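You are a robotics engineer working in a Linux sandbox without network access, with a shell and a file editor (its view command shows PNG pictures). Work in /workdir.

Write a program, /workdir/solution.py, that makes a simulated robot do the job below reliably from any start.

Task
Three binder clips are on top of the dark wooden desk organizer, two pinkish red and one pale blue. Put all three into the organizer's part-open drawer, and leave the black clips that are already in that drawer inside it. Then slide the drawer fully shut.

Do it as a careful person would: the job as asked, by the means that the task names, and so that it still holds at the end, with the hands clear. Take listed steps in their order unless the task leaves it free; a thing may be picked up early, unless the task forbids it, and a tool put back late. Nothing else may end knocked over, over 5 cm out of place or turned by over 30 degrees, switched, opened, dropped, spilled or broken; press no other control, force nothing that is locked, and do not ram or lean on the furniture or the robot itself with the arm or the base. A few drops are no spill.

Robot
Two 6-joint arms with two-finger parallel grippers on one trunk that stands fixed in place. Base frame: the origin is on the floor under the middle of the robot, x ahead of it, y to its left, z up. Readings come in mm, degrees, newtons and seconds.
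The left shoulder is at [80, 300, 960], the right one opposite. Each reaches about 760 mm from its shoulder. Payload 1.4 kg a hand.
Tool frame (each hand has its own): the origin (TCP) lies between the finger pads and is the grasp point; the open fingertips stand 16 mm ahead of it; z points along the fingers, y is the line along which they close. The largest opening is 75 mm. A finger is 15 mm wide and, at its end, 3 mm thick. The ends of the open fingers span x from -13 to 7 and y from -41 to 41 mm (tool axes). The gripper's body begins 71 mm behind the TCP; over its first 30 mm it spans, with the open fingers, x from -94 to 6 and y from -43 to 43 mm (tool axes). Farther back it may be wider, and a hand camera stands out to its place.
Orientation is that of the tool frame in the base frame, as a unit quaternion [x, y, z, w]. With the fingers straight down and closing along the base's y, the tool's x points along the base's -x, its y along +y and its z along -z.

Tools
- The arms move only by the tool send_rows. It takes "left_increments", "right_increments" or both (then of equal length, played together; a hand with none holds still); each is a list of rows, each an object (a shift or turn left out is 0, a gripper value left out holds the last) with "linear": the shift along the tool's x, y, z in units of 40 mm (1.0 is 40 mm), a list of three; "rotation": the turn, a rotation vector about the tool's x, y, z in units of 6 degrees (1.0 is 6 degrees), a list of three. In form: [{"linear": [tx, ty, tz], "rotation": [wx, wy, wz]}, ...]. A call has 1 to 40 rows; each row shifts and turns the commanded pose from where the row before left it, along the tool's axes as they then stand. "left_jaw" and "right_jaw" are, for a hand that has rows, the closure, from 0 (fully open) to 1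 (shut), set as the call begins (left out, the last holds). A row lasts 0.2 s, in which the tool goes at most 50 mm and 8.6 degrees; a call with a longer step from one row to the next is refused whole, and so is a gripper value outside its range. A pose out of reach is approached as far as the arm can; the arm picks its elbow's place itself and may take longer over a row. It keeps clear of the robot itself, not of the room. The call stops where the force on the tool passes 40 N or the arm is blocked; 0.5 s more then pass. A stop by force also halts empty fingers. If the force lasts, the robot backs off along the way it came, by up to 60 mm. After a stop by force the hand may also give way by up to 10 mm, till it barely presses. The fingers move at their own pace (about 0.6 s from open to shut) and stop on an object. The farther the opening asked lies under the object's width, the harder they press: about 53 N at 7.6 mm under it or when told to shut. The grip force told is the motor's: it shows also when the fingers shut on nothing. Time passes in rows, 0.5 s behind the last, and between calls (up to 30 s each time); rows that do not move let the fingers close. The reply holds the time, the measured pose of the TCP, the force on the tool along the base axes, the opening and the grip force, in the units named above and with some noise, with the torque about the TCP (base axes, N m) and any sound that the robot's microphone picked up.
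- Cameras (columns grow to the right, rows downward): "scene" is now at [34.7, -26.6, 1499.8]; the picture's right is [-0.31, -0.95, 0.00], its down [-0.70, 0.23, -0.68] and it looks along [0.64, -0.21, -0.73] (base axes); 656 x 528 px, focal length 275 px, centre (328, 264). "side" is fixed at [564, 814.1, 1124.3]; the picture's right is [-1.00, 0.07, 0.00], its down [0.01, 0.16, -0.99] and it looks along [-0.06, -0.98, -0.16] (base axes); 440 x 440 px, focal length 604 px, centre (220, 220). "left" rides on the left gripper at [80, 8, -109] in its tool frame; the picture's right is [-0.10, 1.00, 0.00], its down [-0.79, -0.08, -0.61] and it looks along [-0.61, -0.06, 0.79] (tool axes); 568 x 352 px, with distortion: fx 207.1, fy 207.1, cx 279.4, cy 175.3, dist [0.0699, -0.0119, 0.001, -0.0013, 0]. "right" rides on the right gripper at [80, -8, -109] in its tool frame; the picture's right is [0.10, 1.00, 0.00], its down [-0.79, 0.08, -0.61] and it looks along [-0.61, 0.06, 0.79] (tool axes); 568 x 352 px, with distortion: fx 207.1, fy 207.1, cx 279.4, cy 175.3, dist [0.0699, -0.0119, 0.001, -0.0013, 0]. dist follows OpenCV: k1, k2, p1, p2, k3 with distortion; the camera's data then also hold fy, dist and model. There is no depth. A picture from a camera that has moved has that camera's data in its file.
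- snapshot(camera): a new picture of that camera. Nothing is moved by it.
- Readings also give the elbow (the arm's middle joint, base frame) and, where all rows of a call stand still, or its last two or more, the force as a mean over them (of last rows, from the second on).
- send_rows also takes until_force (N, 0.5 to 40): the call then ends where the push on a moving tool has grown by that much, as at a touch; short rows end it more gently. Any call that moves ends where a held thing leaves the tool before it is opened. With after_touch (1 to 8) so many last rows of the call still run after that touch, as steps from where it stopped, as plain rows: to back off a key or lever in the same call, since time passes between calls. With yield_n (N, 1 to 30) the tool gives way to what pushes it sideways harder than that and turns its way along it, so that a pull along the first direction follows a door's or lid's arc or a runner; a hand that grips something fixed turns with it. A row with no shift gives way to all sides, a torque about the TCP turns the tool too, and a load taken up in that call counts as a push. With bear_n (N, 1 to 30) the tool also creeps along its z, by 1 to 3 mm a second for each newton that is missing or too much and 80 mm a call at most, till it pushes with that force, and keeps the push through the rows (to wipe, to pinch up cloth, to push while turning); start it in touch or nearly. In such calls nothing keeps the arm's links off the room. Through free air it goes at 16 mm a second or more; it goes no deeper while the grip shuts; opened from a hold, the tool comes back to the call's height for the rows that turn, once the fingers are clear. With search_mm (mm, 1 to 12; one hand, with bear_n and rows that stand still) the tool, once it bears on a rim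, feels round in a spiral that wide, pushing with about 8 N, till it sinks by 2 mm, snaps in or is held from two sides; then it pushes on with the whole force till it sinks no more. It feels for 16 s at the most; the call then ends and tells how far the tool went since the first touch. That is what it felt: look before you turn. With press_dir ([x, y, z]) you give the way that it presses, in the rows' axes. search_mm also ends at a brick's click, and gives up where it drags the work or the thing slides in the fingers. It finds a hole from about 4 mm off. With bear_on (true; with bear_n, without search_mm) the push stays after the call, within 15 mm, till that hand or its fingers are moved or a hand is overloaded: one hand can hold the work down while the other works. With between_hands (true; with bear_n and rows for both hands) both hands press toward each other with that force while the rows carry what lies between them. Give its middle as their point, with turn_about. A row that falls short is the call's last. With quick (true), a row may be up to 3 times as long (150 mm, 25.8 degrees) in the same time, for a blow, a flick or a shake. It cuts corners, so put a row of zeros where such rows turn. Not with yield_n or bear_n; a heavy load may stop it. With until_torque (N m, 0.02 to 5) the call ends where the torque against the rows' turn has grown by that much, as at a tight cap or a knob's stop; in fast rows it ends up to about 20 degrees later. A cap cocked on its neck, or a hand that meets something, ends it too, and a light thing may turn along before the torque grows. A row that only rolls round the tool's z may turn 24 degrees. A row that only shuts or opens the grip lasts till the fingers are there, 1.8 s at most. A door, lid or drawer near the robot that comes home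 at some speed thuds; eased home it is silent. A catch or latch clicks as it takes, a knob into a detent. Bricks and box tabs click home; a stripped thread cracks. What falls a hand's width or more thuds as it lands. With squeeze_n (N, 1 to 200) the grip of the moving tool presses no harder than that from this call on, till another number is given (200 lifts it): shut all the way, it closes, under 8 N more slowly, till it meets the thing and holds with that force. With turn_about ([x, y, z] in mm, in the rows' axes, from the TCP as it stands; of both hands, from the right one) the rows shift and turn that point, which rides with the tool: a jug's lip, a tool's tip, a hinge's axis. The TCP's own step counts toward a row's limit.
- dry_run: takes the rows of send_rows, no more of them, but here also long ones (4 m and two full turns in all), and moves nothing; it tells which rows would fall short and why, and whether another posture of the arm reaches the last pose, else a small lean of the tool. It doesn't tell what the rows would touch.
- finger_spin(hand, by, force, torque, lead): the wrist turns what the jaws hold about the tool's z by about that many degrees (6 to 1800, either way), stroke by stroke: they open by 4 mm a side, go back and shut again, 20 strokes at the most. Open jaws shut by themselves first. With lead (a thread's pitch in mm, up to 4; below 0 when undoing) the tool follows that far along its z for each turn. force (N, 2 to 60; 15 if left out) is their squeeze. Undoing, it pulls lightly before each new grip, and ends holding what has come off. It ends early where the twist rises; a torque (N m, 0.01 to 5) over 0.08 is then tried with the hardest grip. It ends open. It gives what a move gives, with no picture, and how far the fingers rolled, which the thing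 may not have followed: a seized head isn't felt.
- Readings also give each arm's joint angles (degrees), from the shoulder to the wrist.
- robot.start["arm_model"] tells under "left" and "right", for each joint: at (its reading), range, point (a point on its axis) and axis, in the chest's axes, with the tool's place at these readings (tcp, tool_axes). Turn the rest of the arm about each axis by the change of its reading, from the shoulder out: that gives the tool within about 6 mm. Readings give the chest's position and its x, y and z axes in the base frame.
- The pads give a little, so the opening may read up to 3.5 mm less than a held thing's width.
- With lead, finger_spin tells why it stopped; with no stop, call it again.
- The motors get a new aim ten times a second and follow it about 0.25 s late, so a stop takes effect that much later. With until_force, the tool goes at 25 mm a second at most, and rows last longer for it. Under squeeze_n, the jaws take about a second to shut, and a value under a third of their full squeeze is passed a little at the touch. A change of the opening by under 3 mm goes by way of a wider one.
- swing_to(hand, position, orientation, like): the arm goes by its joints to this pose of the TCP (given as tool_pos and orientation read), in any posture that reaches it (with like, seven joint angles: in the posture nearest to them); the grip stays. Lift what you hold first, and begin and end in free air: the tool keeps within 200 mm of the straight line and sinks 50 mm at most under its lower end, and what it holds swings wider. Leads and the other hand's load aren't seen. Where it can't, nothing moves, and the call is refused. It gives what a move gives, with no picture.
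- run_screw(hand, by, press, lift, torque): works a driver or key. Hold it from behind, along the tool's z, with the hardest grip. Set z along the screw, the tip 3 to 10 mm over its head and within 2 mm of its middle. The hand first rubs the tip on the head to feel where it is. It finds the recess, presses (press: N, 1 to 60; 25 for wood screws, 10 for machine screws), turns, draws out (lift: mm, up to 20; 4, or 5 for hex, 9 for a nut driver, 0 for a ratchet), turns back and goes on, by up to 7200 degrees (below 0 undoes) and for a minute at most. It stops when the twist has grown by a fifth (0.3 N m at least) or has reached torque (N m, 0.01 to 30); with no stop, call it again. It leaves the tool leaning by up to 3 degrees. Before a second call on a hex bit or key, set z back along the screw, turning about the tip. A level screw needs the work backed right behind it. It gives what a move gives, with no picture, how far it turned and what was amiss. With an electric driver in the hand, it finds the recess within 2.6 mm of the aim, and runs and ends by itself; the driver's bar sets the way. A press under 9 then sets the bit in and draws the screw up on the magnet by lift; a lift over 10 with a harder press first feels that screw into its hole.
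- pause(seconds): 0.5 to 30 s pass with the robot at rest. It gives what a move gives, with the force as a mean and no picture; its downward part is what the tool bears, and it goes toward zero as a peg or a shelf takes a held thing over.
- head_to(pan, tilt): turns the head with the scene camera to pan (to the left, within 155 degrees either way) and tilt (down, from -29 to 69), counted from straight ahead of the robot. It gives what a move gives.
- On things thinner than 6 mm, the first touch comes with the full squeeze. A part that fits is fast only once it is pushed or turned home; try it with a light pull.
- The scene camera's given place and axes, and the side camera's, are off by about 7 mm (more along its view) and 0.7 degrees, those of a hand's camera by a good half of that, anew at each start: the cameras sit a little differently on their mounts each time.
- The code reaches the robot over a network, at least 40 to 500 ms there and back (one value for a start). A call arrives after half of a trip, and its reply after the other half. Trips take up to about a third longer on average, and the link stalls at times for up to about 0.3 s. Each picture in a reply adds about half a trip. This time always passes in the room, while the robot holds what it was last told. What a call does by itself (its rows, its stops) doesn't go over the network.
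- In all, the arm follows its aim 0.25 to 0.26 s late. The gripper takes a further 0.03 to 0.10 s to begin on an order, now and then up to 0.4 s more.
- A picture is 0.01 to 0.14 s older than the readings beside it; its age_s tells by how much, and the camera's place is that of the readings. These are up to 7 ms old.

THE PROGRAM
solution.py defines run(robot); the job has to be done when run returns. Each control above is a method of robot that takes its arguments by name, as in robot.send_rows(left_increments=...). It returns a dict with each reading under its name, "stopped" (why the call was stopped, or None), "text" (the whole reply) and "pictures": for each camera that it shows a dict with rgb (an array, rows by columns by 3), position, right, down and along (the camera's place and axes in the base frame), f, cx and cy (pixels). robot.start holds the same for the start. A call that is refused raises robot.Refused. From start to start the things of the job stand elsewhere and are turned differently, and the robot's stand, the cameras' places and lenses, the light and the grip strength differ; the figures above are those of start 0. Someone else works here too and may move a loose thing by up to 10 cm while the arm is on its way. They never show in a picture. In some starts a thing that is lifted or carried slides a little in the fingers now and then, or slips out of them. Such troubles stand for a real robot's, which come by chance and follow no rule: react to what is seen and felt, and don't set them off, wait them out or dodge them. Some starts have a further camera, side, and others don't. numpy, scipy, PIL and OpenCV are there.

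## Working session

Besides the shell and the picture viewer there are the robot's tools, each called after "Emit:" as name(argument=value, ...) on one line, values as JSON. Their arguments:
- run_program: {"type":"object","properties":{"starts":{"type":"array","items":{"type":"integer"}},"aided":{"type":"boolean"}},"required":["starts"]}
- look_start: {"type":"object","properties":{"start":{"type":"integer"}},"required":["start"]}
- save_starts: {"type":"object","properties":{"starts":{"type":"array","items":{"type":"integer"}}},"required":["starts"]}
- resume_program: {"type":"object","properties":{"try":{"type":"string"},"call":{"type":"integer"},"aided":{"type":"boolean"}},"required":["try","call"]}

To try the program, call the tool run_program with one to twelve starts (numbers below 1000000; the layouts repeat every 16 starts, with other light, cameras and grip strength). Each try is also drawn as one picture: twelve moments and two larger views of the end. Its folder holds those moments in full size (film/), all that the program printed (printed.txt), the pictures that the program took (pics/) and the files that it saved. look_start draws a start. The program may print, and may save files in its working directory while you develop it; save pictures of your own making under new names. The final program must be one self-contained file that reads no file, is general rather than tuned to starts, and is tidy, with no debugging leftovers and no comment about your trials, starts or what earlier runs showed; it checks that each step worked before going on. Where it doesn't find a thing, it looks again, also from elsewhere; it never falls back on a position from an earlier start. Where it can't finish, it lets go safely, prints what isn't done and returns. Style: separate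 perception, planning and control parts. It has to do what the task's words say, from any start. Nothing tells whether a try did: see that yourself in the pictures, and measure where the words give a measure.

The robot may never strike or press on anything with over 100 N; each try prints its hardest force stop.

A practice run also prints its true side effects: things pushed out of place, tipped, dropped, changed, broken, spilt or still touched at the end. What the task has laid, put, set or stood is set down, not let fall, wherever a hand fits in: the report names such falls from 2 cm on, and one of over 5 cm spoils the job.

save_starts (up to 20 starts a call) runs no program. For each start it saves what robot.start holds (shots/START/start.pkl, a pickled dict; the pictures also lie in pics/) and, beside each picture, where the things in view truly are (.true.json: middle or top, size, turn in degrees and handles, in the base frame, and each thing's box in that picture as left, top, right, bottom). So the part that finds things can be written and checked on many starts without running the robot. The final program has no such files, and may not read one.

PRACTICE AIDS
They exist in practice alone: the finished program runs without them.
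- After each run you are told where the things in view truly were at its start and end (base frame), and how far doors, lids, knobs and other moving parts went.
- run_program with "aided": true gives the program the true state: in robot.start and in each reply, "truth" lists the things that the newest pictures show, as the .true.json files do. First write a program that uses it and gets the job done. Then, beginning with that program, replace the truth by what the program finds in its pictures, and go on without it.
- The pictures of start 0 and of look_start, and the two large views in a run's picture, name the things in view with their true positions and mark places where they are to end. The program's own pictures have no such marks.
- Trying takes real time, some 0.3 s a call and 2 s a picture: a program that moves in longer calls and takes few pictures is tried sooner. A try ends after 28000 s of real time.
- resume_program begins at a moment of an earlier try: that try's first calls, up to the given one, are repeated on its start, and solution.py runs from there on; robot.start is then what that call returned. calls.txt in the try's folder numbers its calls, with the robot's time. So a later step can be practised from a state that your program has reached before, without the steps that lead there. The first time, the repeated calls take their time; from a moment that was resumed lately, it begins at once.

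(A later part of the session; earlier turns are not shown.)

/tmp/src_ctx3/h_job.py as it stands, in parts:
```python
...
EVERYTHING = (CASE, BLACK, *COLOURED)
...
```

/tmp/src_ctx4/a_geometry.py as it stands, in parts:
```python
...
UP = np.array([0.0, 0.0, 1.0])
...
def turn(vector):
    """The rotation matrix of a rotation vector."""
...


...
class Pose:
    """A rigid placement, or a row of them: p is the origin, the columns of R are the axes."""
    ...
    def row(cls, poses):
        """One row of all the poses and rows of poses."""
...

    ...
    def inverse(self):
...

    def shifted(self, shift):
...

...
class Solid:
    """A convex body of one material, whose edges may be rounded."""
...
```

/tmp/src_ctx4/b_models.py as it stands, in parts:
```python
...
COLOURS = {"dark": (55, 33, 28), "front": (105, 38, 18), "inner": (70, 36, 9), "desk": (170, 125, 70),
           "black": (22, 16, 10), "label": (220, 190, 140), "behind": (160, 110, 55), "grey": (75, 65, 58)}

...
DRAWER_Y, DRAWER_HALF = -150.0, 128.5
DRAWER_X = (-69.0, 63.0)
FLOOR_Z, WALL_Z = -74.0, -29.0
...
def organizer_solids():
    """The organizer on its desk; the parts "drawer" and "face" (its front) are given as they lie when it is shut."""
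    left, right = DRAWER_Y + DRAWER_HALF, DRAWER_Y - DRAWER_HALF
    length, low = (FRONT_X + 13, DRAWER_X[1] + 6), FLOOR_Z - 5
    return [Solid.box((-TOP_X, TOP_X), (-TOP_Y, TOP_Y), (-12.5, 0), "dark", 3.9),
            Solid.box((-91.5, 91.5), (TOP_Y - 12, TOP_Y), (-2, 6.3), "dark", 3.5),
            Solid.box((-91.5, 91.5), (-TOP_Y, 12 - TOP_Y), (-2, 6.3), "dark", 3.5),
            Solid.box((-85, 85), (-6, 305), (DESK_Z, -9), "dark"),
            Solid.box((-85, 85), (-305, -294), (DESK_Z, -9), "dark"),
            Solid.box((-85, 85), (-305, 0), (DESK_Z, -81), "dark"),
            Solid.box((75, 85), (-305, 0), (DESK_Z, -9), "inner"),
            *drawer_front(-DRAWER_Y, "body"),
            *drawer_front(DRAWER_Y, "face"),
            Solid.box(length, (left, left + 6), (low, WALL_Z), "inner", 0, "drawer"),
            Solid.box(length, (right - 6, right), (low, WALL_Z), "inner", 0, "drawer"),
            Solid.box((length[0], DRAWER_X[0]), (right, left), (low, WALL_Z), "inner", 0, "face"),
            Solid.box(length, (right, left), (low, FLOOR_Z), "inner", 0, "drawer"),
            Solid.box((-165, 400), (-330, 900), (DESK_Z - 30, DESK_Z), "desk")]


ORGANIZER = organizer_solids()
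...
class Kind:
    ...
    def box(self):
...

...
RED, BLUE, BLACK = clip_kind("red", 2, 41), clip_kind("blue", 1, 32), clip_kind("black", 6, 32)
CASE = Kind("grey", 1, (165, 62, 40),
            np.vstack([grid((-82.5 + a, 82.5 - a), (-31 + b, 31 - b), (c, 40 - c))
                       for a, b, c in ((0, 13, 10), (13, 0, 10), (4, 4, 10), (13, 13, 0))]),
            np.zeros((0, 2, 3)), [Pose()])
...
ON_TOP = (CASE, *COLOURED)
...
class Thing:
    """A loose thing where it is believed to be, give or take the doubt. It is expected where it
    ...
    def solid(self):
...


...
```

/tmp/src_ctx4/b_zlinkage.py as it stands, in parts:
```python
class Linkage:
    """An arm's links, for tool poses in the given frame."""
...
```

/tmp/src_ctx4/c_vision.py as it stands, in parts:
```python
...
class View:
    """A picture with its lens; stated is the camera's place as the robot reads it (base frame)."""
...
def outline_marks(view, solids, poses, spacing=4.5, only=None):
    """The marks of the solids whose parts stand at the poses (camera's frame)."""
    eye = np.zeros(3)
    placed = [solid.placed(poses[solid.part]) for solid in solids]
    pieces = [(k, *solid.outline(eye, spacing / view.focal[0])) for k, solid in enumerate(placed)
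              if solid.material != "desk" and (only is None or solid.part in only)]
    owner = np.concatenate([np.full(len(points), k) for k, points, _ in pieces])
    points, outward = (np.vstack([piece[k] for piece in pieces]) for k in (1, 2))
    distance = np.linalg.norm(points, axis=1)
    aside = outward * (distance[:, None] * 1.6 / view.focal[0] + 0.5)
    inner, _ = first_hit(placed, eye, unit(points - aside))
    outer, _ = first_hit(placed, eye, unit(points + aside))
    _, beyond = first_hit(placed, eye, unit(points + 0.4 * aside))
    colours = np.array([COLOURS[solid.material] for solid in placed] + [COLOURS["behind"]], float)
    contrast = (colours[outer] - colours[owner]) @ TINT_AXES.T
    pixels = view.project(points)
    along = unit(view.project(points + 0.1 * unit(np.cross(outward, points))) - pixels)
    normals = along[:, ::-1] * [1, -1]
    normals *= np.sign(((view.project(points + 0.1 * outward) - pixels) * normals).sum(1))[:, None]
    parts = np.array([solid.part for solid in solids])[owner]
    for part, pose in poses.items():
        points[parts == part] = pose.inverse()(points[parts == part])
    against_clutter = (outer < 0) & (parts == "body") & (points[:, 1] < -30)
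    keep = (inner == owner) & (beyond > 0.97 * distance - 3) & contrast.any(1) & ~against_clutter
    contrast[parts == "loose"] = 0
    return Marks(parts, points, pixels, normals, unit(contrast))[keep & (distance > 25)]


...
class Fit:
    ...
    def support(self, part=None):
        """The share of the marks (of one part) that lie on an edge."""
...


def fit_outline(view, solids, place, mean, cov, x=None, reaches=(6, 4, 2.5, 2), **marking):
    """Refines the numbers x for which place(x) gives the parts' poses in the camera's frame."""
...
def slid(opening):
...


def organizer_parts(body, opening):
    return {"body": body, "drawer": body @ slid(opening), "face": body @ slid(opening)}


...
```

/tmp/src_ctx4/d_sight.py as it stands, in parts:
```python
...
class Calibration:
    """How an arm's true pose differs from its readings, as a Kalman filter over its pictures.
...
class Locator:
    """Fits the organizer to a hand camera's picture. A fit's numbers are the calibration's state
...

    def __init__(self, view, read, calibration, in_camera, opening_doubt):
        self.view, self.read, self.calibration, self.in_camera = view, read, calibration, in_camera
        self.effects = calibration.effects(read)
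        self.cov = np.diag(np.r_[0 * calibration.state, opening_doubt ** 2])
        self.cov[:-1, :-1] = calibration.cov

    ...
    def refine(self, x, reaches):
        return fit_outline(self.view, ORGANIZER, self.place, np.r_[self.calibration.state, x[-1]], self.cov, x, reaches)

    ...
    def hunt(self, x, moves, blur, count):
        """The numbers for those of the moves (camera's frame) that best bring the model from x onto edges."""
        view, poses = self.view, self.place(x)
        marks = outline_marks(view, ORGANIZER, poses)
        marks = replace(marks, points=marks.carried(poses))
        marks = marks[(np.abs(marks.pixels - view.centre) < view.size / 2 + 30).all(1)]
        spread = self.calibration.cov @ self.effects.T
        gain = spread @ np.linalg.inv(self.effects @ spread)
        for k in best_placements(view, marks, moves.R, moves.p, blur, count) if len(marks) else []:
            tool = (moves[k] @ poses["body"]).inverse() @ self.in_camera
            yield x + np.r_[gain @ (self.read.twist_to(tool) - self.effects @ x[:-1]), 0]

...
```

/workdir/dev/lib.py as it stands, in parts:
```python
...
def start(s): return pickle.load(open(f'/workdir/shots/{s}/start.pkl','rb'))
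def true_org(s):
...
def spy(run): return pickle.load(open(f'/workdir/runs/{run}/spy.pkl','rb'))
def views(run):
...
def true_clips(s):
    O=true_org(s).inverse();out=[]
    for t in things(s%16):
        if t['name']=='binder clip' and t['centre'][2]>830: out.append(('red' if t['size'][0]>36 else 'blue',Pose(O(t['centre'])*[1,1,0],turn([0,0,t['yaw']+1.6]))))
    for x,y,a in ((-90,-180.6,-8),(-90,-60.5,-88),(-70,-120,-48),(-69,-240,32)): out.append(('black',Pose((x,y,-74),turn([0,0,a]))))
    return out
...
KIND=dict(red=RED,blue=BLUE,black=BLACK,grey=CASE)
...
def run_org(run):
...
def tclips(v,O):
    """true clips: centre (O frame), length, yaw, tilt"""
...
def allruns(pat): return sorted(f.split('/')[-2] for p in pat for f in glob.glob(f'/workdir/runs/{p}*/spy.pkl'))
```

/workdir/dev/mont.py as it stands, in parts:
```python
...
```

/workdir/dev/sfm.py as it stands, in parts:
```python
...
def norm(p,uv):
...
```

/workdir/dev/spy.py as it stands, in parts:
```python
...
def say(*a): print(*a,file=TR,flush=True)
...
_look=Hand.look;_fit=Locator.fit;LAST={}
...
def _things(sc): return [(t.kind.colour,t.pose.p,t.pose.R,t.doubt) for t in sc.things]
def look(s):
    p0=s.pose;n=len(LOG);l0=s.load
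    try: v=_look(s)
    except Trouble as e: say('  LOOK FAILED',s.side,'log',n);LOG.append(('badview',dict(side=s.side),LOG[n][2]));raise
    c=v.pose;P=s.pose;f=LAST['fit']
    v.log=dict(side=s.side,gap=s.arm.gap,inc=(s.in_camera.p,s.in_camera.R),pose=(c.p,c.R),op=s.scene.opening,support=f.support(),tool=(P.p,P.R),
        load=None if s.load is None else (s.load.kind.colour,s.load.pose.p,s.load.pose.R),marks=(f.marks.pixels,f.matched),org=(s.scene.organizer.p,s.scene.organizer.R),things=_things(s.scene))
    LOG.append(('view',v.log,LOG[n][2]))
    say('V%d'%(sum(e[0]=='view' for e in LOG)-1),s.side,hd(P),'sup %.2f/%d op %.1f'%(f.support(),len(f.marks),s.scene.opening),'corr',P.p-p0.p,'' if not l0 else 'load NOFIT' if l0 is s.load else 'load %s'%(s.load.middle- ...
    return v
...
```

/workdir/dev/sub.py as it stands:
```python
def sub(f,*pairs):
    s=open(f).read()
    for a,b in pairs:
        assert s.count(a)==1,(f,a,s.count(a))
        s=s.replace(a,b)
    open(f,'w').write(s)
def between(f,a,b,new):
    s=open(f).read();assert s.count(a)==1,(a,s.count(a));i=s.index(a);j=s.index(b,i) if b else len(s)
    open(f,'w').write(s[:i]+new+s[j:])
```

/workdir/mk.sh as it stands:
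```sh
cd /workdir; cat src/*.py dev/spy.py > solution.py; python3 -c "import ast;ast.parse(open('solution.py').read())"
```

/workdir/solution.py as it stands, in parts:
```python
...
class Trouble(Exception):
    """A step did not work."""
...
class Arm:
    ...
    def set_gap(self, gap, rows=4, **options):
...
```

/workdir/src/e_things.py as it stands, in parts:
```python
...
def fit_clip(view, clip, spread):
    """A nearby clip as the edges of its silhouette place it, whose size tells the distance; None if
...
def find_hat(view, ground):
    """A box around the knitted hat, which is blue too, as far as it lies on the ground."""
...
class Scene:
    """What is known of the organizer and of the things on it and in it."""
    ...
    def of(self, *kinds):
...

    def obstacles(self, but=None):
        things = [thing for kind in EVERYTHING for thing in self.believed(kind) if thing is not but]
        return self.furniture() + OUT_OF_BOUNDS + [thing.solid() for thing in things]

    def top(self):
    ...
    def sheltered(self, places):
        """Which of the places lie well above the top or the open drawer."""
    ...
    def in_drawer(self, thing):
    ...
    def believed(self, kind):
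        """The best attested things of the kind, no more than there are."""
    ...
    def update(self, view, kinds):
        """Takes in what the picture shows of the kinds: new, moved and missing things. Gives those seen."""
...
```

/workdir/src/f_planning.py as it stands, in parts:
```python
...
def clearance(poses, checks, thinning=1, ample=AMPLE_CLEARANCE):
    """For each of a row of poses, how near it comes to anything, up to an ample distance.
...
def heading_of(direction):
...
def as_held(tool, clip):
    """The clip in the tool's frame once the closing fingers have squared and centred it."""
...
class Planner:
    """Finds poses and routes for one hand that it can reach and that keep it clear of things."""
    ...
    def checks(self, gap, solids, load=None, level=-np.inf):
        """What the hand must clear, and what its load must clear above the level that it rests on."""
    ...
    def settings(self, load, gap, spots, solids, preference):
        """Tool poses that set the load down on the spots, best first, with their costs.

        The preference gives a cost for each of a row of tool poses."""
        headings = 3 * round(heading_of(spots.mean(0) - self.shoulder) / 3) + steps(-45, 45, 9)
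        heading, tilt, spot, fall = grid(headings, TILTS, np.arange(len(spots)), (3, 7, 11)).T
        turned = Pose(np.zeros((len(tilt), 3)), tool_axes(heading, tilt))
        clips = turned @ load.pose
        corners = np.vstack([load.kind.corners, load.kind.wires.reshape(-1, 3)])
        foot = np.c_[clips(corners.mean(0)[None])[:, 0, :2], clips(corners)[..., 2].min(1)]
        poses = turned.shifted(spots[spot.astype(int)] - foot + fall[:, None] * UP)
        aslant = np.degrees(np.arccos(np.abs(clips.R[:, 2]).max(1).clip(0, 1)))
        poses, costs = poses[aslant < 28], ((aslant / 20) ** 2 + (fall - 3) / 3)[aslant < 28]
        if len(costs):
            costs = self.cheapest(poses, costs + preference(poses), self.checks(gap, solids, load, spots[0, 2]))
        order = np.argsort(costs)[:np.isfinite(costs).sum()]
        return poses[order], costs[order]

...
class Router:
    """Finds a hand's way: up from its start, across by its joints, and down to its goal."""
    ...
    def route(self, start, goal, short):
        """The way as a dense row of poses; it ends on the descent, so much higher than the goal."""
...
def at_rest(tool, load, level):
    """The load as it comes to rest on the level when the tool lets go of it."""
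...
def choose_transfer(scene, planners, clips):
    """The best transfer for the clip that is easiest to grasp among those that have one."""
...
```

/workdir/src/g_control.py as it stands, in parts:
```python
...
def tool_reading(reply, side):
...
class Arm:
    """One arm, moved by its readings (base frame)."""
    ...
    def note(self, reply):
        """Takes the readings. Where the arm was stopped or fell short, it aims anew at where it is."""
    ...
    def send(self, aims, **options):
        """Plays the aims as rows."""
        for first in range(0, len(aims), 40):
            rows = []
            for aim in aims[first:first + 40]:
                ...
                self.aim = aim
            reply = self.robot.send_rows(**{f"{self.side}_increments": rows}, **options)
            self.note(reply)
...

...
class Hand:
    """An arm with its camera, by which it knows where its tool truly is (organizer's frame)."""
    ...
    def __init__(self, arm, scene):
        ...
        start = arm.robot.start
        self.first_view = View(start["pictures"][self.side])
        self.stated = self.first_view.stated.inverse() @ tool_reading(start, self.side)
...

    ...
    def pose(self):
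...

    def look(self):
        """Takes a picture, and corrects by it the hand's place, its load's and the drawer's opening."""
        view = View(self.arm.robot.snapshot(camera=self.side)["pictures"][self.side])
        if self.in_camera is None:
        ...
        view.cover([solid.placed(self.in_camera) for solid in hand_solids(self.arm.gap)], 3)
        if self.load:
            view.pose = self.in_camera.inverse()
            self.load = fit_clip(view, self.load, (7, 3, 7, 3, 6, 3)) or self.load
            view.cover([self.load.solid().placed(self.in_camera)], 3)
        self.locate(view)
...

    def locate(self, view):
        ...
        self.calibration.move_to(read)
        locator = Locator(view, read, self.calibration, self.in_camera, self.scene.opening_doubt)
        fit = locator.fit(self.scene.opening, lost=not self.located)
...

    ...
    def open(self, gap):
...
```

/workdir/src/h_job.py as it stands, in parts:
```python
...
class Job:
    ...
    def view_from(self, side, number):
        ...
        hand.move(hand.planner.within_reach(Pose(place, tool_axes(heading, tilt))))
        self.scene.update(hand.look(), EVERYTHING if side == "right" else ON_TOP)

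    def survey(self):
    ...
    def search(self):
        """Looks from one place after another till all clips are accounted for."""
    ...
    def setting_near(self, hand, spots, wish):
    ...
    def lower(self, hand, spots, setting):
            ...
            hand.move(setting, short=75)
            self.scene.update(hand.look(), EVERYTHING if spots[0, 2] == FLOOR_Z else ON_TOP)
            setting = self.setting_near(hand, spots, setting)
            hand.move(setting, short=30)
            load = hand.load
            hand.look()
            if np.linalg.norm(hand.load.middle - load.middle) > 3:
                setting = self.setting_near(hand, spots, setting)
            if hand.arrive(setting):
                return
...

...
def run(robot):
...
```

View /workdir/v/a.png

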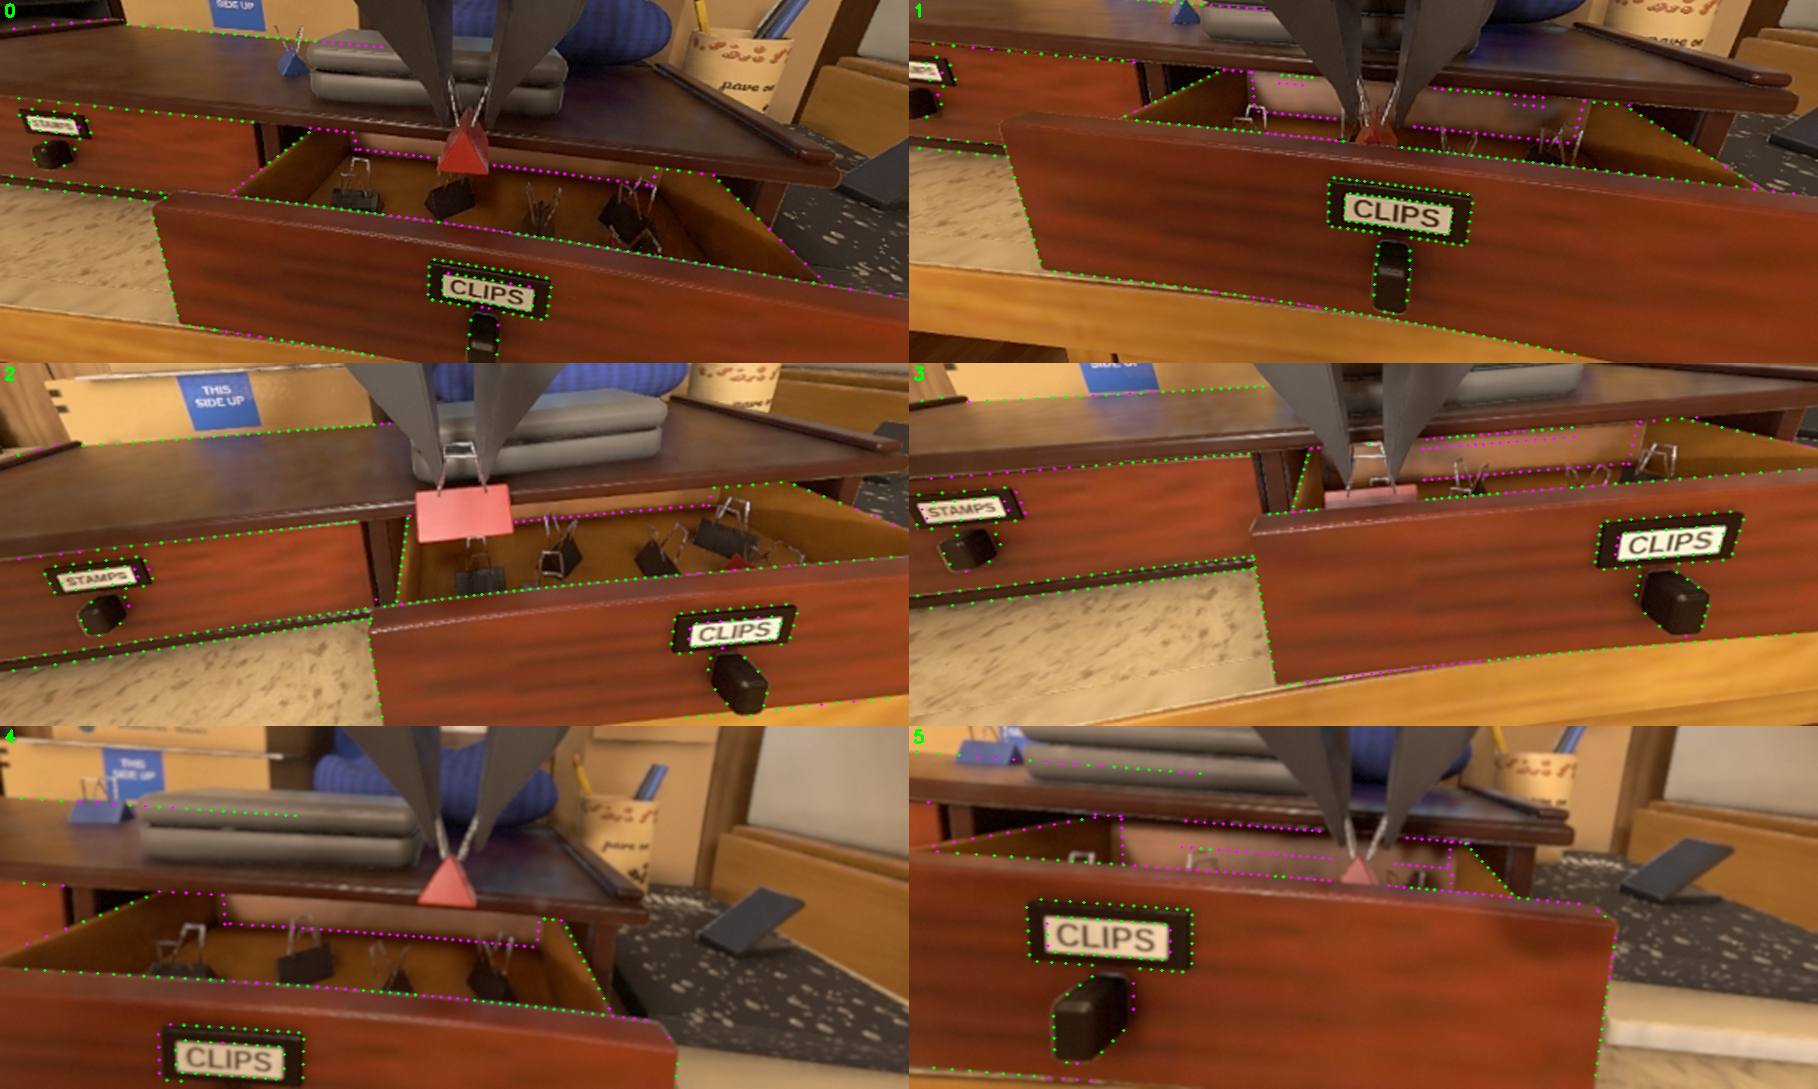

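```bash
cd /workdir; cat > /tmp/ld2.py <<'E'
import sys,re; sys.path.insert(0,'/workdir/dev')
from lib import *
from multiprocessing import Pool
def one(run):
    O=run_org(run);prev=False;out=[];tr={int(l.split()[0][1:]):l for l in open('/workdir/runs/%s/trace.txt'%run) if re.match(r'V\d',l)}
    for k,v in enumerate(views(run)):
        first=v.info['load'] and not prev;prev=bool(v.info['load'])
        if not first or not v.truth: continue
        c,p,R=v.info['load'];T=Pose(*v.info['tool']);m=re.search(r'load \[(.*)\]',tr[k]);d=np.array(m.group(1).split(),float) if m else np.zeros(3)
        L0=Thing(KIND[c],Pose(p-d,R));t=min(tclips(v,O),key=lambda t:np.linalg.norm(t[0]-T.p))[0];v.pose=v.inc.inverse();row=[L0]
        for sp in ((7,3,7,3,6,3),(4,3,4,3,6,3),(2.5,2.5,2.5,3,6,3),(1.5,1.5,1.5,3,6,3)): row.append(fit_clip(v,L0,sp) or L0)
        out.append([(T@l.pose)((0,0,18))-t for l in row])
    return out
if __name__=='__main__':
    E=np.array(sum(Pool(2).map(one,allruns(['012','013','014'])),[]));print(E.shape)
    for j in range(E.shape[1]): print('mean',E[:,j].mean(0),'rms',np.sqrt((E[:,j]**2).mean(0)),'p95',np.percentile(np.abs(E[:,j]),95,axis=0),'max',np.abs(E[:,j]).max(0))
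E
python3 /tmp/ld2.py
```

```text
(106, 5, 3)
mean [-0.56  0.25 -0.24] rms [2.31 1.5  2.24] p95 [4.33 3.16 4.62] max [7.68 6.12 7.51]
mean [-0.8   0.18 -0.03] rms [1.96 1.31 1.42] p95 [3.75 2.72 2.57] max [9.19 6.4  7.77]
mean [-0.87  0.15 -0.02] rms [2.01 1.37 1.43] p95 [3.64 2.89 2.92] max [8.48 6.39 7.37]
mean [-0.79  0.15 -0.05] rms [2.03 1.38 1.43] p95 [3.57 2.85 2.85] max [8.29 6.3  7.1 ]
mean [-0.68  0.16 -0.09] rms [2.15 1.4  1.51] p95 [3.96 2.86 2.94] max [8.64 6.29 7.09]
```

```bash
cd /workdir; cat > /tmp/e2.py <<'E'
exec(open('dev/sub.py').read())
sub('src/g_control.py',
 ('''    def look(self):
        """Takes a picture, and corrects by it the hand's place, its load's and the drawer's opening."""''',
  '''    def look(self, load_in_view=False):
        """Takes a picture, and corrects by it the hand's place, the drawer's opening and a load in full view."""'''),
 ('''        if self.load:
            view.pose = self.in_camera.inverse()
            self.load = fit_clip(view, self.load, (7, 3, 7, 3, 6, 3)) or self.load
''','''        if load_in_view:
            view.pose = self.in_camera.inverse()
            self.load = fit_clip(view, self.load, (7, 3, 7, 3, 6, 3)) or self.load
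        if self.load:
'''))
sub('src/h_job.py',
 ('''            self.scene.update(hand.look(), EVERYTHING if spots[0, 2] == FLOOR_Z else ON_TOP)''',
  '''            self.scene.update(hand.look(load_in_view=True), EVERYTHING if spots[0, 2] == FLOOR_Z else ON_TOP)'''),
 ('''            load = hand.load
            hand.look()
            if np.linalg.norm(hand.load.middle - load.middle) > 3:
                setting = self.setting_near(hand, spots, setting)
''','''            hand.look()
'''))
sub('dev/spy.py',('def look(s):','def look(s,**kw):'),('v=_look(s)','v=_look(s,**kw)'),("'' if not l0 else","'' if not kw else"))
E
python3 /tmp/e2.py
cat > dev/locev.py <<'E'
import sys,re; sys.path.insert(0,'/workdir/dev')
from lib import *
from multiprocessing import Pool
# replays all looks; errors of the held clip (first and second look) and support
_fit=Locator.fit;LAST={}
def _f(s,*a,**k): LAST['fit']=_fit(s,*a,**k);return LAST['fit']
Locator.fit=_f
class Fake:
    def __init__(s,st): s.start=st;s.reply=None
    def snapshot(s,camera): return s.reply
def one(run):
    L=spy(run);fk=Fake(L[0][2]);E=[];last=L[0][2];O=run_org(run).inverse();out=[];prev=None
    for e in L:
        if e[0]=='send_rows' and isinstance(e[2],dict): last=e[2]
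        if e[0]=='view': E.append((last,*e[1:]))
    i=E[0][1];sc=Scene(Pose(*i['org']),i['op']);H={h:Hand(Arm(fk,h),sc) for h in ('left','right')}
    hv=[View(r['pictures']['scene']) for nm,kw,r in L if nm=='snapshot' and kw['camera']=='scene'][0];hv.pose=sc.organizer.inverse()@hv.stated;sc.hat=find_hat(hv,sc.top())
    for k,(last,i,r) in enumerate(E[:32]):
        if i['op']<60: break
        h=H[i['side']];fk.reply=r;h.arm.note(last);sc.things=[Thing(KIND[c],Pose(p,R),d) for c,p,R,d in i['things']]
        second=bool(i['load']) and prev is not None
        h.load=None if not i['load'] else prev if second else Thing(KIND[i['load'][0]],Pose(*i['load'][1:]));prev=h.load
        try: h.look()
        except Trouble as e: print(run,k,e);continue
        e=np.zeros(3)
        if h.load:
            b=(h.pose@h.load.pose)((0,0,18));e=min([b-O(t['centre']) for t in r['truth'] if t['name']=='binder clip'],key=np.linalg.norm)
        out.append((run[9:],k,i['side'][0],0 if not h.load else 1+second,LAST['fit'].support(),e,h.pose.p,sc.opening))
    return out
def report(R):
    for st in (1,2):
      for side in 'lr':
        E=np.array([r[5] for r in R if r[3]==st and r[2]==side and r[6][0]<-100]);S=np.array([r[4] for r in R if r[3]==st and r[2]==side and r[6][0]<-100])
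        print(st,side,len(E),'mean',E.mean(0),'rms',np.sqrt((E**2).mean(0)),'max',np.abs(E).max(0),'sup %.2f min %.2f'%(S.mean(),S.min()))
    print('worst',' '.join('%s:%d%s'%(r[0],r[1],r[5].round().astype(int)) for r in sorted(R,key=lambda r:-np.linalg.norm(r[5]))[:10]))
    print('low support',' '.join('%s:%d=%.2f'%(r[0],r[1],r[4]) for r in sorted(R,key=lambda r:r[4])[:8]),'op sd %.2f'%np.std([r[7] for r in R]))
if __name__=='__main__':
    R=sum(Pool(2).map(one,allruns(sys.argv[2:]),1),[]);pickle.dump(R,open('/tmp/loc_%s.pkl'%sys.argv[1],'wb'));report(R)
E
time OMP_NUM_THREADS=1 OPENBLAS_NUM_THREADS=1 python3 dev/locev.py A 013 014
```

```text
1 l 25 mean [-0.04  0.01 -0.41] rms [1.29 0.47 0.87] max [3.04 1.11 1.67] sup 0.71 min 0.60
1 r 43 mean [-0.81  0.48 -0.1 ] rms [1.79 0.71 1.19] max [7.66 2.44 5.08] sup 0.61 min 0.44
2 l 25 mean [-0.18  0.26 -0.21] rms [1.49 0.65 0.74] max [3.21 1.74 1.38] sup 0.63 min 0.52
2 r 43 mean [-1.02  0.23 -0.11] rms [1.91 0.73 1.21] max [7.99 1.74 4.  ] sup 0.60 min 0.46
worst 88:11[-8  0  4] 88:10[-8  0  3] 57:15[ 1 -4 -5] 71:16[-2  1  6] 57:16[ 1 -2 -6] 54:20[ 2  2 -5] 69:5[-4  3  3] 68:10[-2  5 -3] 71:15[-3  4  2] 58:6[-1  2  5]
low support 61:12=0.00 61:30=0.00 61:18=0.24 57:16=0.24 83:13=0.32 71:15=0.33 69:22=0.33 69:20=0.33 op sd 0.41
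real	6m53.608s
user	13m21.889s
sys	0m9.507s
```

```bash
cd /workdir; cat > /tmp/e3.py <<'E'
exec(open('dev/sub.py').read())
sub('src/b_models.py',
 ('''"black": (22, 16, 10), "label": (220, 190, 140), "behind": (160, 110, 55), "grey": (75, 65, 58)}''',
  '''"black": (22, 16, 10), "label": (220, 190, 140), "behind": (160, 110, 55), "grey": (75, 65, 58),
           "pale": (135, 85, 50)}'''),
 ('''            Solid.box(length, (right, left), (low, FLOOR_Z), "inner", 0, "drawer"),
''','''            Solid.box(length, (right, left), (low, FLOOR_Z), "inner", 0, "drawer"),
            Solid.box((DRAWER_X[1], DRAWER_X[1] + 6), (right, left), (low, WALL_Z), "pale", 0, "drawer"),
'''),
 ('DRAWER_X = (-69.0, 63.0)','DRAWER_X = (-69.0, 70.0)'))
sub('src/c_vision.py',
 ('''    return {"body": body, "drawer": body @ slid(opening), "face": body @ slid(opening)}''',
  '''    return {"body": body, "loose": body, "drawer": body @ slid(opening), "face": body @ slid(opening)}'''))
sub('src/d_sight.py',
 ('''    def __init__(self, view, read, calibration, in_camera, opening_doubt):
        self.view, self.read, self.calibration, self.in_camera = view, read, calibration, in_camera
''','''    PARTS = ("body", "drawer", "face")

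    def __init__(self, view, read, calibration, in_camera, scene):
        self.view, self.read, self.calibration, self.in_camera = view, read, calibration, in_camera
        self.solids = ORGANIZER + scene.screens()
'''),
 ('opening_doubt ** 2]','scene.opening_doubt ** 2]'),
 ('''        return fit_outline(self.view, ORGANIZER, self.place, np.r_[self.calibration.state, x[-1]], self.cov, x, reaches)''',
  '''        mean = np.r_[self.calibration.state, x[-1]]
        return fit_outline(self.view, self.solids, self.place, mean, self.cov, x, reaches, only=self.PARTS)'''),
 ('marks = outline_marks(view, ORGANIZER, poses)','marks = outline_marks(view, self.solids, poses, only=self.PARTS)'))
sub('src/c_vision.py',
 ('''    keep = (inner == owner) & (beyond > 0.97 * distance - 3) & contrast.any(1) & ~against_clutter
''','''    keep = (inner == owner) & (beyond > 0.97 * distance - 3) & contrast.any(1) & ~against_clutter
'''))
sub('src/e_things.py',
 ('''    def obstacles(self, but=None):''','''    def screens(self):
        """The large things that hide parts of the organizer."""
        return [case.solid() for case in self.believed(CASE)]

    def obstacles(self, but=None):'''))
sub('src/g_control.py',('self.in_camera, self.scene.opening_doubt)','self.in_camera, self.scene)'))
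E
python3 /tmp/e3.py; grep -n "DRAWER_X\[1\]" src/*.py; time OMP_NUM_THREADS=1 OPENBLAS_NUM_THREADS=1 python3 dev/locev.py B 013 014
```

```text
src/b_models.py:28:    length, low = (FRONT_X + 13, DRAWER_X[1] + 6), FLOOR_Z - 5
src/b_models.py:42:            Solid.box((DRAWER_X[1], DRAWER_X[1] + 6), (right, left), (low, WALL_Z), "pale", 0, "drawer"),
1 l 25 mean [-0.36 -0.09 -0.48] rms [1.35 0.54 0.88] max [3.18 1.56 1.84] sup 0.83 min 0.75
1 r 43 mean [-1.11  0.46 -0.24] rms [1.99 0.69 1.18] max [8.09 2.4  4.79] sup 0.75 min 0.65
2 l 25 mean [-0.53  0.17 -0.22] rms [1.65 0.64 0.77] max [3.95 1.57 1.41] sup 0.70 min 0.53
2 r 43 mean [-1.55  0.26 -0.16] rms [2.28 0.68 1.21] max [8.89 1.77 3.94] sup 0.70 min 0.54
worst 88:11[-9  0  4] 88:10[-8  0  3] 57:16[-5  5 -3] 71:16[-2  3  6] 69:5[-4  3  3] 69:21[ 2 -5 -1] 54:20[ 1  2 -5] 58:6[-1  2  5] 57:15[-4  3 -1] 58:5[-3  3  3]
low support 61:12=0.00 61:30=0.00 61:18=0.24 57:16=0.28 71:15=0.30 68:10=0.32 57:15=0.32 65:12=0.33 op sd 0.50
real	6m11.473s
user	11m53.916s
sys	0m8.362s
```

```bash
cd /workdir; python3 dev/multi.py 57:15 57:16 71:15 68:10 69:20 65:12 marks
```

```text
(no output)
```

View /workdir/v/a.png

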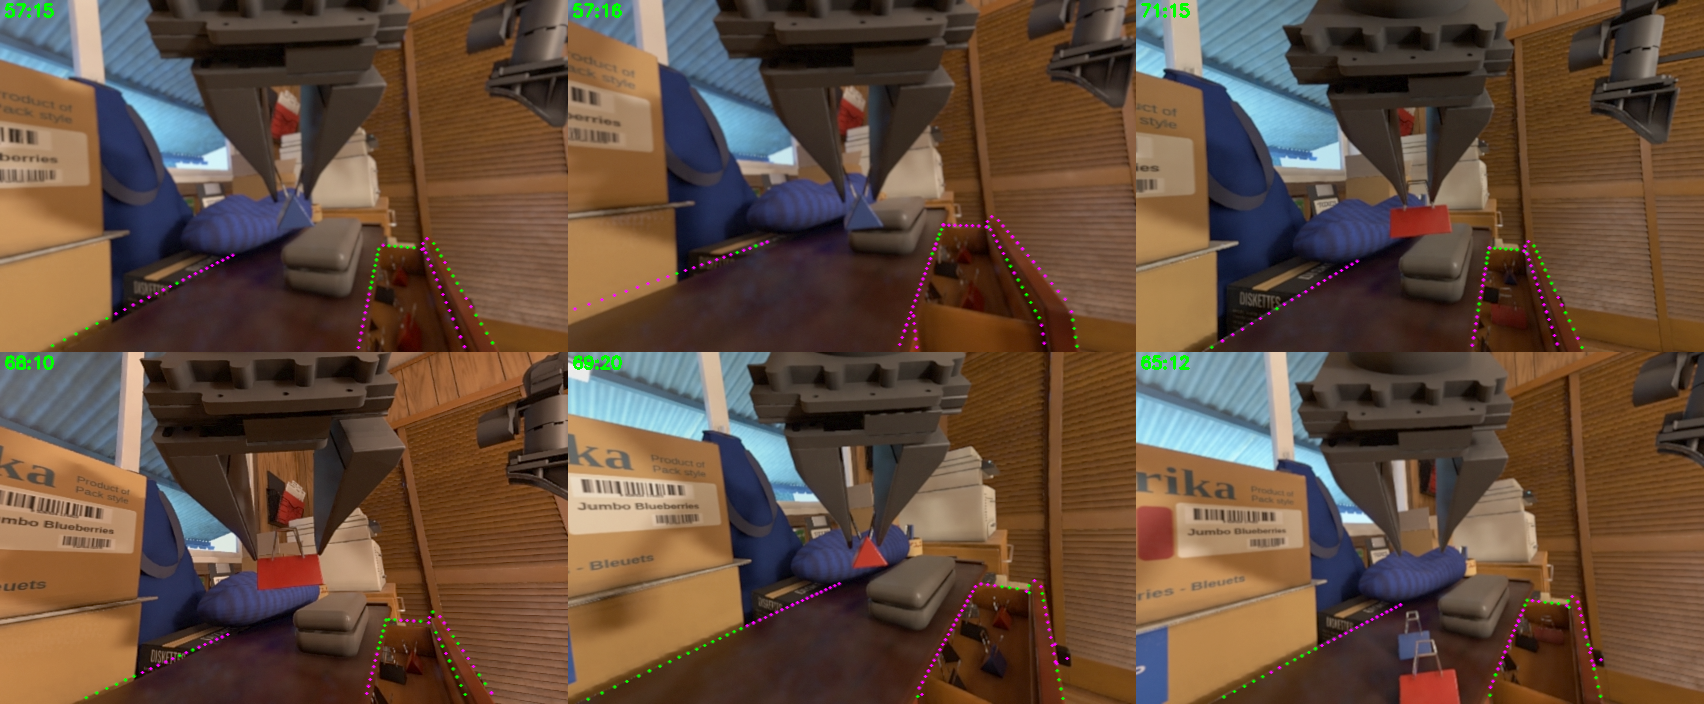

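```bash
cd /workdir; cat /tmp/t8.py | head -30; python3 - <<'E'
import sys; sys.path.insert(0,'/workdir/dev')
from lib import *
A=[]
for s in range(16):
    c=[(k,p.p[:2].round().astype(int).tolist()) for k,p in true_clips(s) if k!='black'];P=np.array([x[1] for x in c]);A.append(P)
    print(s,true_org(s).p,c,'%.0f'%min(np.linalg.norm(P[i]-P[j]) for i,j in ((0,1),(0,2),(1,2))))
A=np.vstack(A);print(A.min(0),A.max(0))
E
```

```text
import sys; sys.path.insert(0,'dev')
from lib import *
def hd(P): z=P.R[:,2];return np.array([np.degrees(np.arctan2(z[1],z[0])),np.degrees(np.arccos(-z[2]))]).round()
def setup(s):
    st=start(s);org=true_org(s);sc=Scene(org,80.)
    sc.things=[Thing(dict(red=RED,blue=BLUE,black=BLACK)[c],P,.5) for c,P in true_clips(s)]+[Thing(CASE,Pose((-45,-105.3,0),turn([0,0,-86.4])),.5)]
    sc.hat=[Solid.box((25,170),(-320,-35),(0,85),'grey',5)]
    pl={}
    for h in ('left','right'):
        cam=Pose(st[h+'_tool_pos'],Rotation.from_quat(st[h+'_orientation']).as_matrix()).inverse()@View(st['pictures'][h]).stated
        pl[h]=Planner(sc,Calibration(Linkage(st,h,org)),cam)
    return sc,pl
if __name__=='__main__':
  for s in map(int,sys.argv[1:]):
    sc,pl=setup(s);print('layout',s,len(hand_points(30,pl['left'].camera)))
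    for c in sc.of(RED,BLUE):
        for h in pl:
            t=time.time();G=pl[h].grasps(c,sc.obstacles(c));t1=time.time()-t
            for g in G[:1]:
                t=time.time();P,C=pl[h].settings(c.kind,g.tool.inverse()@c.pose,g.width+12,pl[h].drawer_spots(),sc.obstacles(c))
                print(' ',c.kind.colour,c.pose.p.round()[:2],h,hd(g.tool),g.width,'%.1f'%g.cost,'->',*((P[0].p.round(),hd(P[0]),'%.1f'%C[0]) if len(C) else '-'),'t %.1f %.1f'%(t1,time.time()-t))
0 [655. -23. 840.] [('red', [-41, 131]), ('blue', [16, 82]), ('red', [-69, 42])] 75
1 [655. -73. 840.] [('red', [3, 257]), ('blue', [-18, 25]), ('red', [-73, 123])] 112
2 [655.  27. 840.] [('red', [36, 258]), ('blue', [-42, 192]), ('red', [23, 125])] 93
3 [655. -23. 840.] [('red', [55, 115]), ('blue', [-23, 39]), ('red', [-18, 108])] 69
4 [705. -23. 840.] [('red', [-79, 101]), ('blue', [33, 242]), ('red', [-5, 87])] 75
5 [655. -73. 840.] [('red', [7, 207]), ('blue', [-75, 104]), ('red', [64, 159])] 75
6 [655.  27. 840.] [('red', [-6, 278]), ('blue', [-42, 23]), ('red', [50, 97])] 118
7 [655. -73. 840.] [('red', [34, 136]), ('blue', [-79, 231]), ('red', [-46, 91])] 92
8 [655. -73. 840.] [('red', [-34, 187]), ('blue', [9, 94]), ('red', [-73, 105])] 83
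9 [655. -23. 840.] [('red', [58, 193]), ('blue', [47, 104]), ('red', [-33, 35])] 90
10 [655. -23. 840.] [('red', [56, 252]), ('blue', [-14, 254]), ('red', [37, 108])] 70
11 [655.  27. 840.] [('red', [47, 204]), ('blue', [5, 254]), ('red', [14, 97])] 65
12 [655. -23. 840.] [('red', [-83, 203]), ('blue', [-43, 96]), ('red', [-48, 29])] 67
13 [655. -23. 840.] [('red', [33, 142]), ('blue', [-68, 128]), ('red', [8, 79])] 68
14 [705.  27. 840.] [('red', [-53, 241]), ('blue', [-74, 151]), ('red', [-55, 41])] 92
15 [655.  27. 840.] [('red', [55, 229]), ('blue', [-66, 33]), ('red', [28, 133])] 100
[-83  23] [ 64 278]
```

```bash
cd /workdir; cat > /tmp/e4.py <<'E'
exec(open('dev/sub.py').read())
sub('src/f_planning.py',('((aslant / 20) ** 2 + (fall - 3) / 3)','((aslant / 20) ** 2 + (fall - 3) ** 2 / 12)'))
E
python3 /tmp/e4.py; cat > dev/plans.py <<'E'
import sys; sys.path.insert(0,'/workdir/dev')
from lib import *
from multiprocessing import Pool
def hd(P): z=P.R[:,2];return 'h%.0f t%.0f'%(np.degrees(np.arctan2(z[1],z[0])),np.degrees(np.arccos(-z[2])))
def setup(s):
    rng=np.random.default_rng(s);st=start(s%16);org=true_org(s)
    T=true_clips(s)
    if s>=16:
        org=true_org(0).shifted((rng.choice([0,0,0,50]),rng.choice([-50,0,50]),0))
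        while True:
            P=rng.uniform((-83,23),(64,278),(3,2))
            if min(np.linalg.norm(P[i]-P[j]) for i,j in ((0,1),(0,2),(1,2)))>63: break
        T=[(c,Pose((*p,0),turn(UP*rng.uniform(0,180)))) for c,p in zip(('red','blue','red'),P)]+T[3:]
    sc=Scene(org,80.)
    sc.things=[Thing(KIND[c],P,.5) for c,P in T]+[Thing(CASE,Pose((-45,-105.3,0),turn([0,0,-86.4])),.5)]
    sc.hat=[Solid.box((25,170),(-320,-45),(0,85),'grey',5)];pl={}
    for h in ('left','right'):
        cam=tool_reading(st,h).inverse()@View(st['pictures'][h]).stated
        pl[h]=Planner(sc,Calibration(Linkage(st,h,org)),cam)
    return sc,pl
def one(s):
    sc,pl=setup(s);out=[]
    for it in range(7):
        todo=[c for c in sc.of(RED,BLUE) if not sc.in_drawer(c)]
        if not todo: break
        try: w=choose_transfer(sc,pl,todo)
        except Trouble as e: out.append('NONE '+str([(c.pose.p[:2].round().tolist(),round(float(heading_of(c.pose.R[:,0])))) for c in todo]));break
        c,g,P,p=w.clip,w.grasp,w.setting,pl[w.side];load=as_held(g.tool,c);sol=sc.obstacles(c);lv=w.spots[0,2]
        cl=clearance(Pose.row([P]),p.checks(g.width+12,sol,load,lv))[0];rt=Router(p,p.checks(g.width,sol,load),True)
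        try: path=rt.route(g.tool,P,0);r='u%.0f'%(np.linalg.norm(np.diff(path.p,axis=0),axis=1)*~sc.sheltered(path.p)[1:]).sum()
        except Trouble: r='NOROUTE'
        f=Thing(load.kind,P@load.pose).level-lv;c.pose=at_rest(P,load,lv).pose
        out.append('%s%s %.0f%s f%.0f c%.0f %s'%(w.side[0],hd(g.tool).split()[1],g.cost,'>top' if lv==0 else '>%.0f'%c.pose.p[1],f,cl,r))
    return '%d %s '%(s,(sc.organizer.p[:2]-[655,-23]).astype(int))+' | '.join(out)
if __name__=='__main__':
    for o in Pool(2).imap(one,range(int(sys.argv[1]),int(sys.argv[2]))): print(o,flush=True)
E
time OMP_NUM_THREADS=1 OPENBLAS_NUM_THREADS=1 python3 dev/plans.py 0 32
```

```text
0 [0 0] lt37 1>-94 f7 c6 u73 | rt43 0>-227 f3 c9 u0 | lt53 1>top f3 c14 u0 | rt42 1>-136 f3 c11 u77
1 [  0 -50] rt55 2>-248 f3 c7 u0 | lt48 2>top f3 c14 u0 | rt40 0>-136 f3 c7 u9 | rt45 2>-94 f3 c8 u27
2 [ 0 50] lt32 0>-94 f3 c6 u49 | lt55 3>-136 f3 c7 u162 | lt55 2>-52 f3 c6 u30
3 [0 0] rt63 3>-227 f3 c10 u0 | rt53 1>-136 f3 c8 u28 | lt55 5>-51 f7 c6 u106
4 [50  0] rt58 2>-248 f3 c7 u162 | lt58 2>-52 f7 c6 u91 | lt58 6>top f3 c14 u0 | rt55 2>-143 f3 c7 u86
5 [  0 -50] lt48 1>top f3 c14 u0 | rt38 0>-241 f3 c7 u10 | rt50 2>-143 f3 c8 u168 | lt58 5>top f3 c14 u0 | rt37 1>-94 f3 c10 u74
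6 [ 0 50] lt40 1>-101 f3 c7 u52 | lt38 1>-143 f3 c6 u175 | lt55 2>top f3 c14 u0 | rt48 1>-220 f3 c9 u15
7 [  0 -50] rt63 3>-248 f3 c7 u53 | rt48 1>-136 f3 c8 u89 | lt60 4>top f3 c14 u0 | rt38 0>-94 f3 c6 u0
8 [  0 -50] rt62 3>-227 f3 c9 u0 | rt48 1>-136 f3 c9 u170 | rt58 3>-87 f3 c7 u0
9 [0 0] rt45 2>-248 f3 c10 u0 | lt55 2>-108 f7 c6 u129 | lt55 4>-49 f3 c4 u107
10 [0 0] lt37 1>-94 f7 c5 u180 | lt52 1>top f3 c14 u0 | rt43 1>-241 f3 c11 u43 | lt55 2>top f3 c14 u0 | rt45 0>-136 f3 c9 u75
11 [ 0 50] lt40 1>-101 f3 c7 u23 | lt50 2>-143 f3 c5 u52 | lt50 2>-52 f3 c8 u118
12 [0 0] lt33 1>-52 f7 c5 u255 | lt40 1>-101 f3 c6 u28 | rt42 3>-241 f3 c11 u0
13 [0 0] rt53 1>-241 f3 c8 u115 | rt65 4>-136 f3 c9 u0 | lt55 2>-94 f7 c6 u0
14 [50 50] rt65 4>-227 f3 c8 u26 | lt37 1>-101 f7 c7 u220 | lt38 1>-52 f7 c6 u113
15 [ 0 50] rt50 2>-248 f3 c8 u44 | lt53 2>-108 f3 c7 u75 | lt55 3>top f3 c14 u0 | lt42 1>-52 f3 c8 u26
16 [0 0] lt38 1>-52 f7 c7 u302 | lt38 1>-101 f7 c5 u157 | rt53 3>-248 f3 c8 u0
17 [ 0 50] lt32 0>-94 f3 c6 u158 | lt40 1>-143 f3 c6 u173 | rt63 5>-227 f3 c9 u0
18 [50  0] lt35 1>top f3 c14 u0 | rt55 1>-248 f3 c6 u42 | lt58 2>top f3 c14 u0 | rt52 1>-136 f3 c7 u3 | lt65 5>top f3 c14 u0 | rt55 1>-95 f3 c5 u3
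19 [0 0] lt45 0>top f3 c14 u0 | rt42 2>-241 f3 c11 u43 | rt50 1>-136 f3 c8 u0 | lt58 4>-52 f7 c6 u99
20 [ 50 -50] rt60 3>-248 f3 c8 u30 | lt55 1>top f3 c14 u0 | rt50 2>-136 f3 c9 u69 | NONE [([62.0, 200.0], 13)]
21 [ 0 50] lt33 0>-94 f3 c6 u74 | lt45 1>-136 f3 c6 u160 | lt55 5>-52 f3 c6 u15
22 [50  0] rt55 4>-248 f3 c9 u5 | lt60 2>top f3 c14 u0 | rt53 1>-136 f3 c7 u12 | lt60 19>top f3 c14 u0 | rt53 1>-95 f3 c6 u0
23 [ 0 50] lt32 1>-52 f3 c8 u96 | lt40 1>-108 f3 c7 u0 | lt42 1>top f3 c14 u0 | rt45 2>-241 f3 c10 u22
Still running in the background as job /tmp/bash_jobs.1000/ecc8408b9473 (pid 5333).
```

```bash
tail -8 /tmp/bash_jobs.1000/ecc8408b9473/stdout; cd /workdir; grep -h -i -o ".\{0,80\}left the tool.\{0,120\}" runs/012_start40/trace.txt | head -3
```

```text
24 [  0 -50] rt62 4>-227 f3 c9 u15 | lt40 1>top f3 c14 u0 | rt40 0>-136 f3 c7 u5 | lt52 1>top f3 c14 u0 | rt38 0>-94 f3 c7 u72
25 [  0 -50] rt40 1>-241 f3 c11 u119 | lt38 1>top f3 c14 u0 | rt42 0>-136 f3 c8 u12 | rt42 2>-94 f3 c9 u0
26 [50  0] lt58 4>-52 f7 c6 u193 | rt53 2>-248 f3 c8 u0 | lt55 2>top f3 c14 u0 | rt52 1>-136 f3 c7 u79
27 [ 0 50] lt38 1>-101 f3 c7 u18 | rt55 1>-241 f3 c7 u0 | lt55 2>-143 f3 c5 u0
28 [ 0 50] lt42 1>-108 f3 c8 u31 | lt50 1>top f3 c14 u0 | rt53 3>-248 f3 c7 u0 | lt35 1>-52 f3 c8 u91
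29 [ 50 -50] rt55 1>-241 f3 c8 u171 | rt55 1>-136 f3 c7 u0 | lt55 2>top f3 c14 u0 | rt48 1>-94 f3 c6 u86
30 [  0 -50] rt47 1>-241 f3 c8 u0 | lt42 1>top f3 c14 u0 | rt37 1>-136 f3 c10 u0 | lt58 6>top f3 c14 u0 | rt37 0>-94 f3 c6 u75
31 [ 0 50] lt42 1>-108 f3 c8 u15 | lt32 1>-52 f3 c8 u78 | lt55 2>top f3 c14 u0 | rt48 1>-220 f3 c9 u15
STOPPED stopped in row 1 (right hand): the held thing left the tool; the commanded pose is now the measured one
n grip the right arm was stopped: stopped in row 1 (right hand): the held thing left the tool; the commanded pose is now the measured one
_clips the right arm was stopped: stopped in row 1 (right hand): the held thing left the tool; the commanded pose is now the measured one
```

```bash
cd /workdir; cat > dev/inject.py <<'E'


_follow=Hand.follow;INJ={}
def follow(s,path):
    if s.load is not None and len(path)>14 and not INJ:
        u=float(np.asarray(s.arm.robot.start['pictures']['scene']['rgb'],float).sum())%97/97;n=int(3+u*u*0.75*(len(path)-3));INJ[0]=1
        _follow(s,path[:n]);say('INJECT at',n,'of',len(path),hd(s.pose));print('test drop at',s.pose.p.round())
        s.arm.set_gap(s.arm.gap+14);s.arm.set_gap(0,rows=8)
        raise Trouble('the held thing left the tool')
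    return _follow(s,path)
Hand.follow=follow
E
cat src/*.py dev/spy.py dev/inject.py > solution.py
```

```text
(no output)
```

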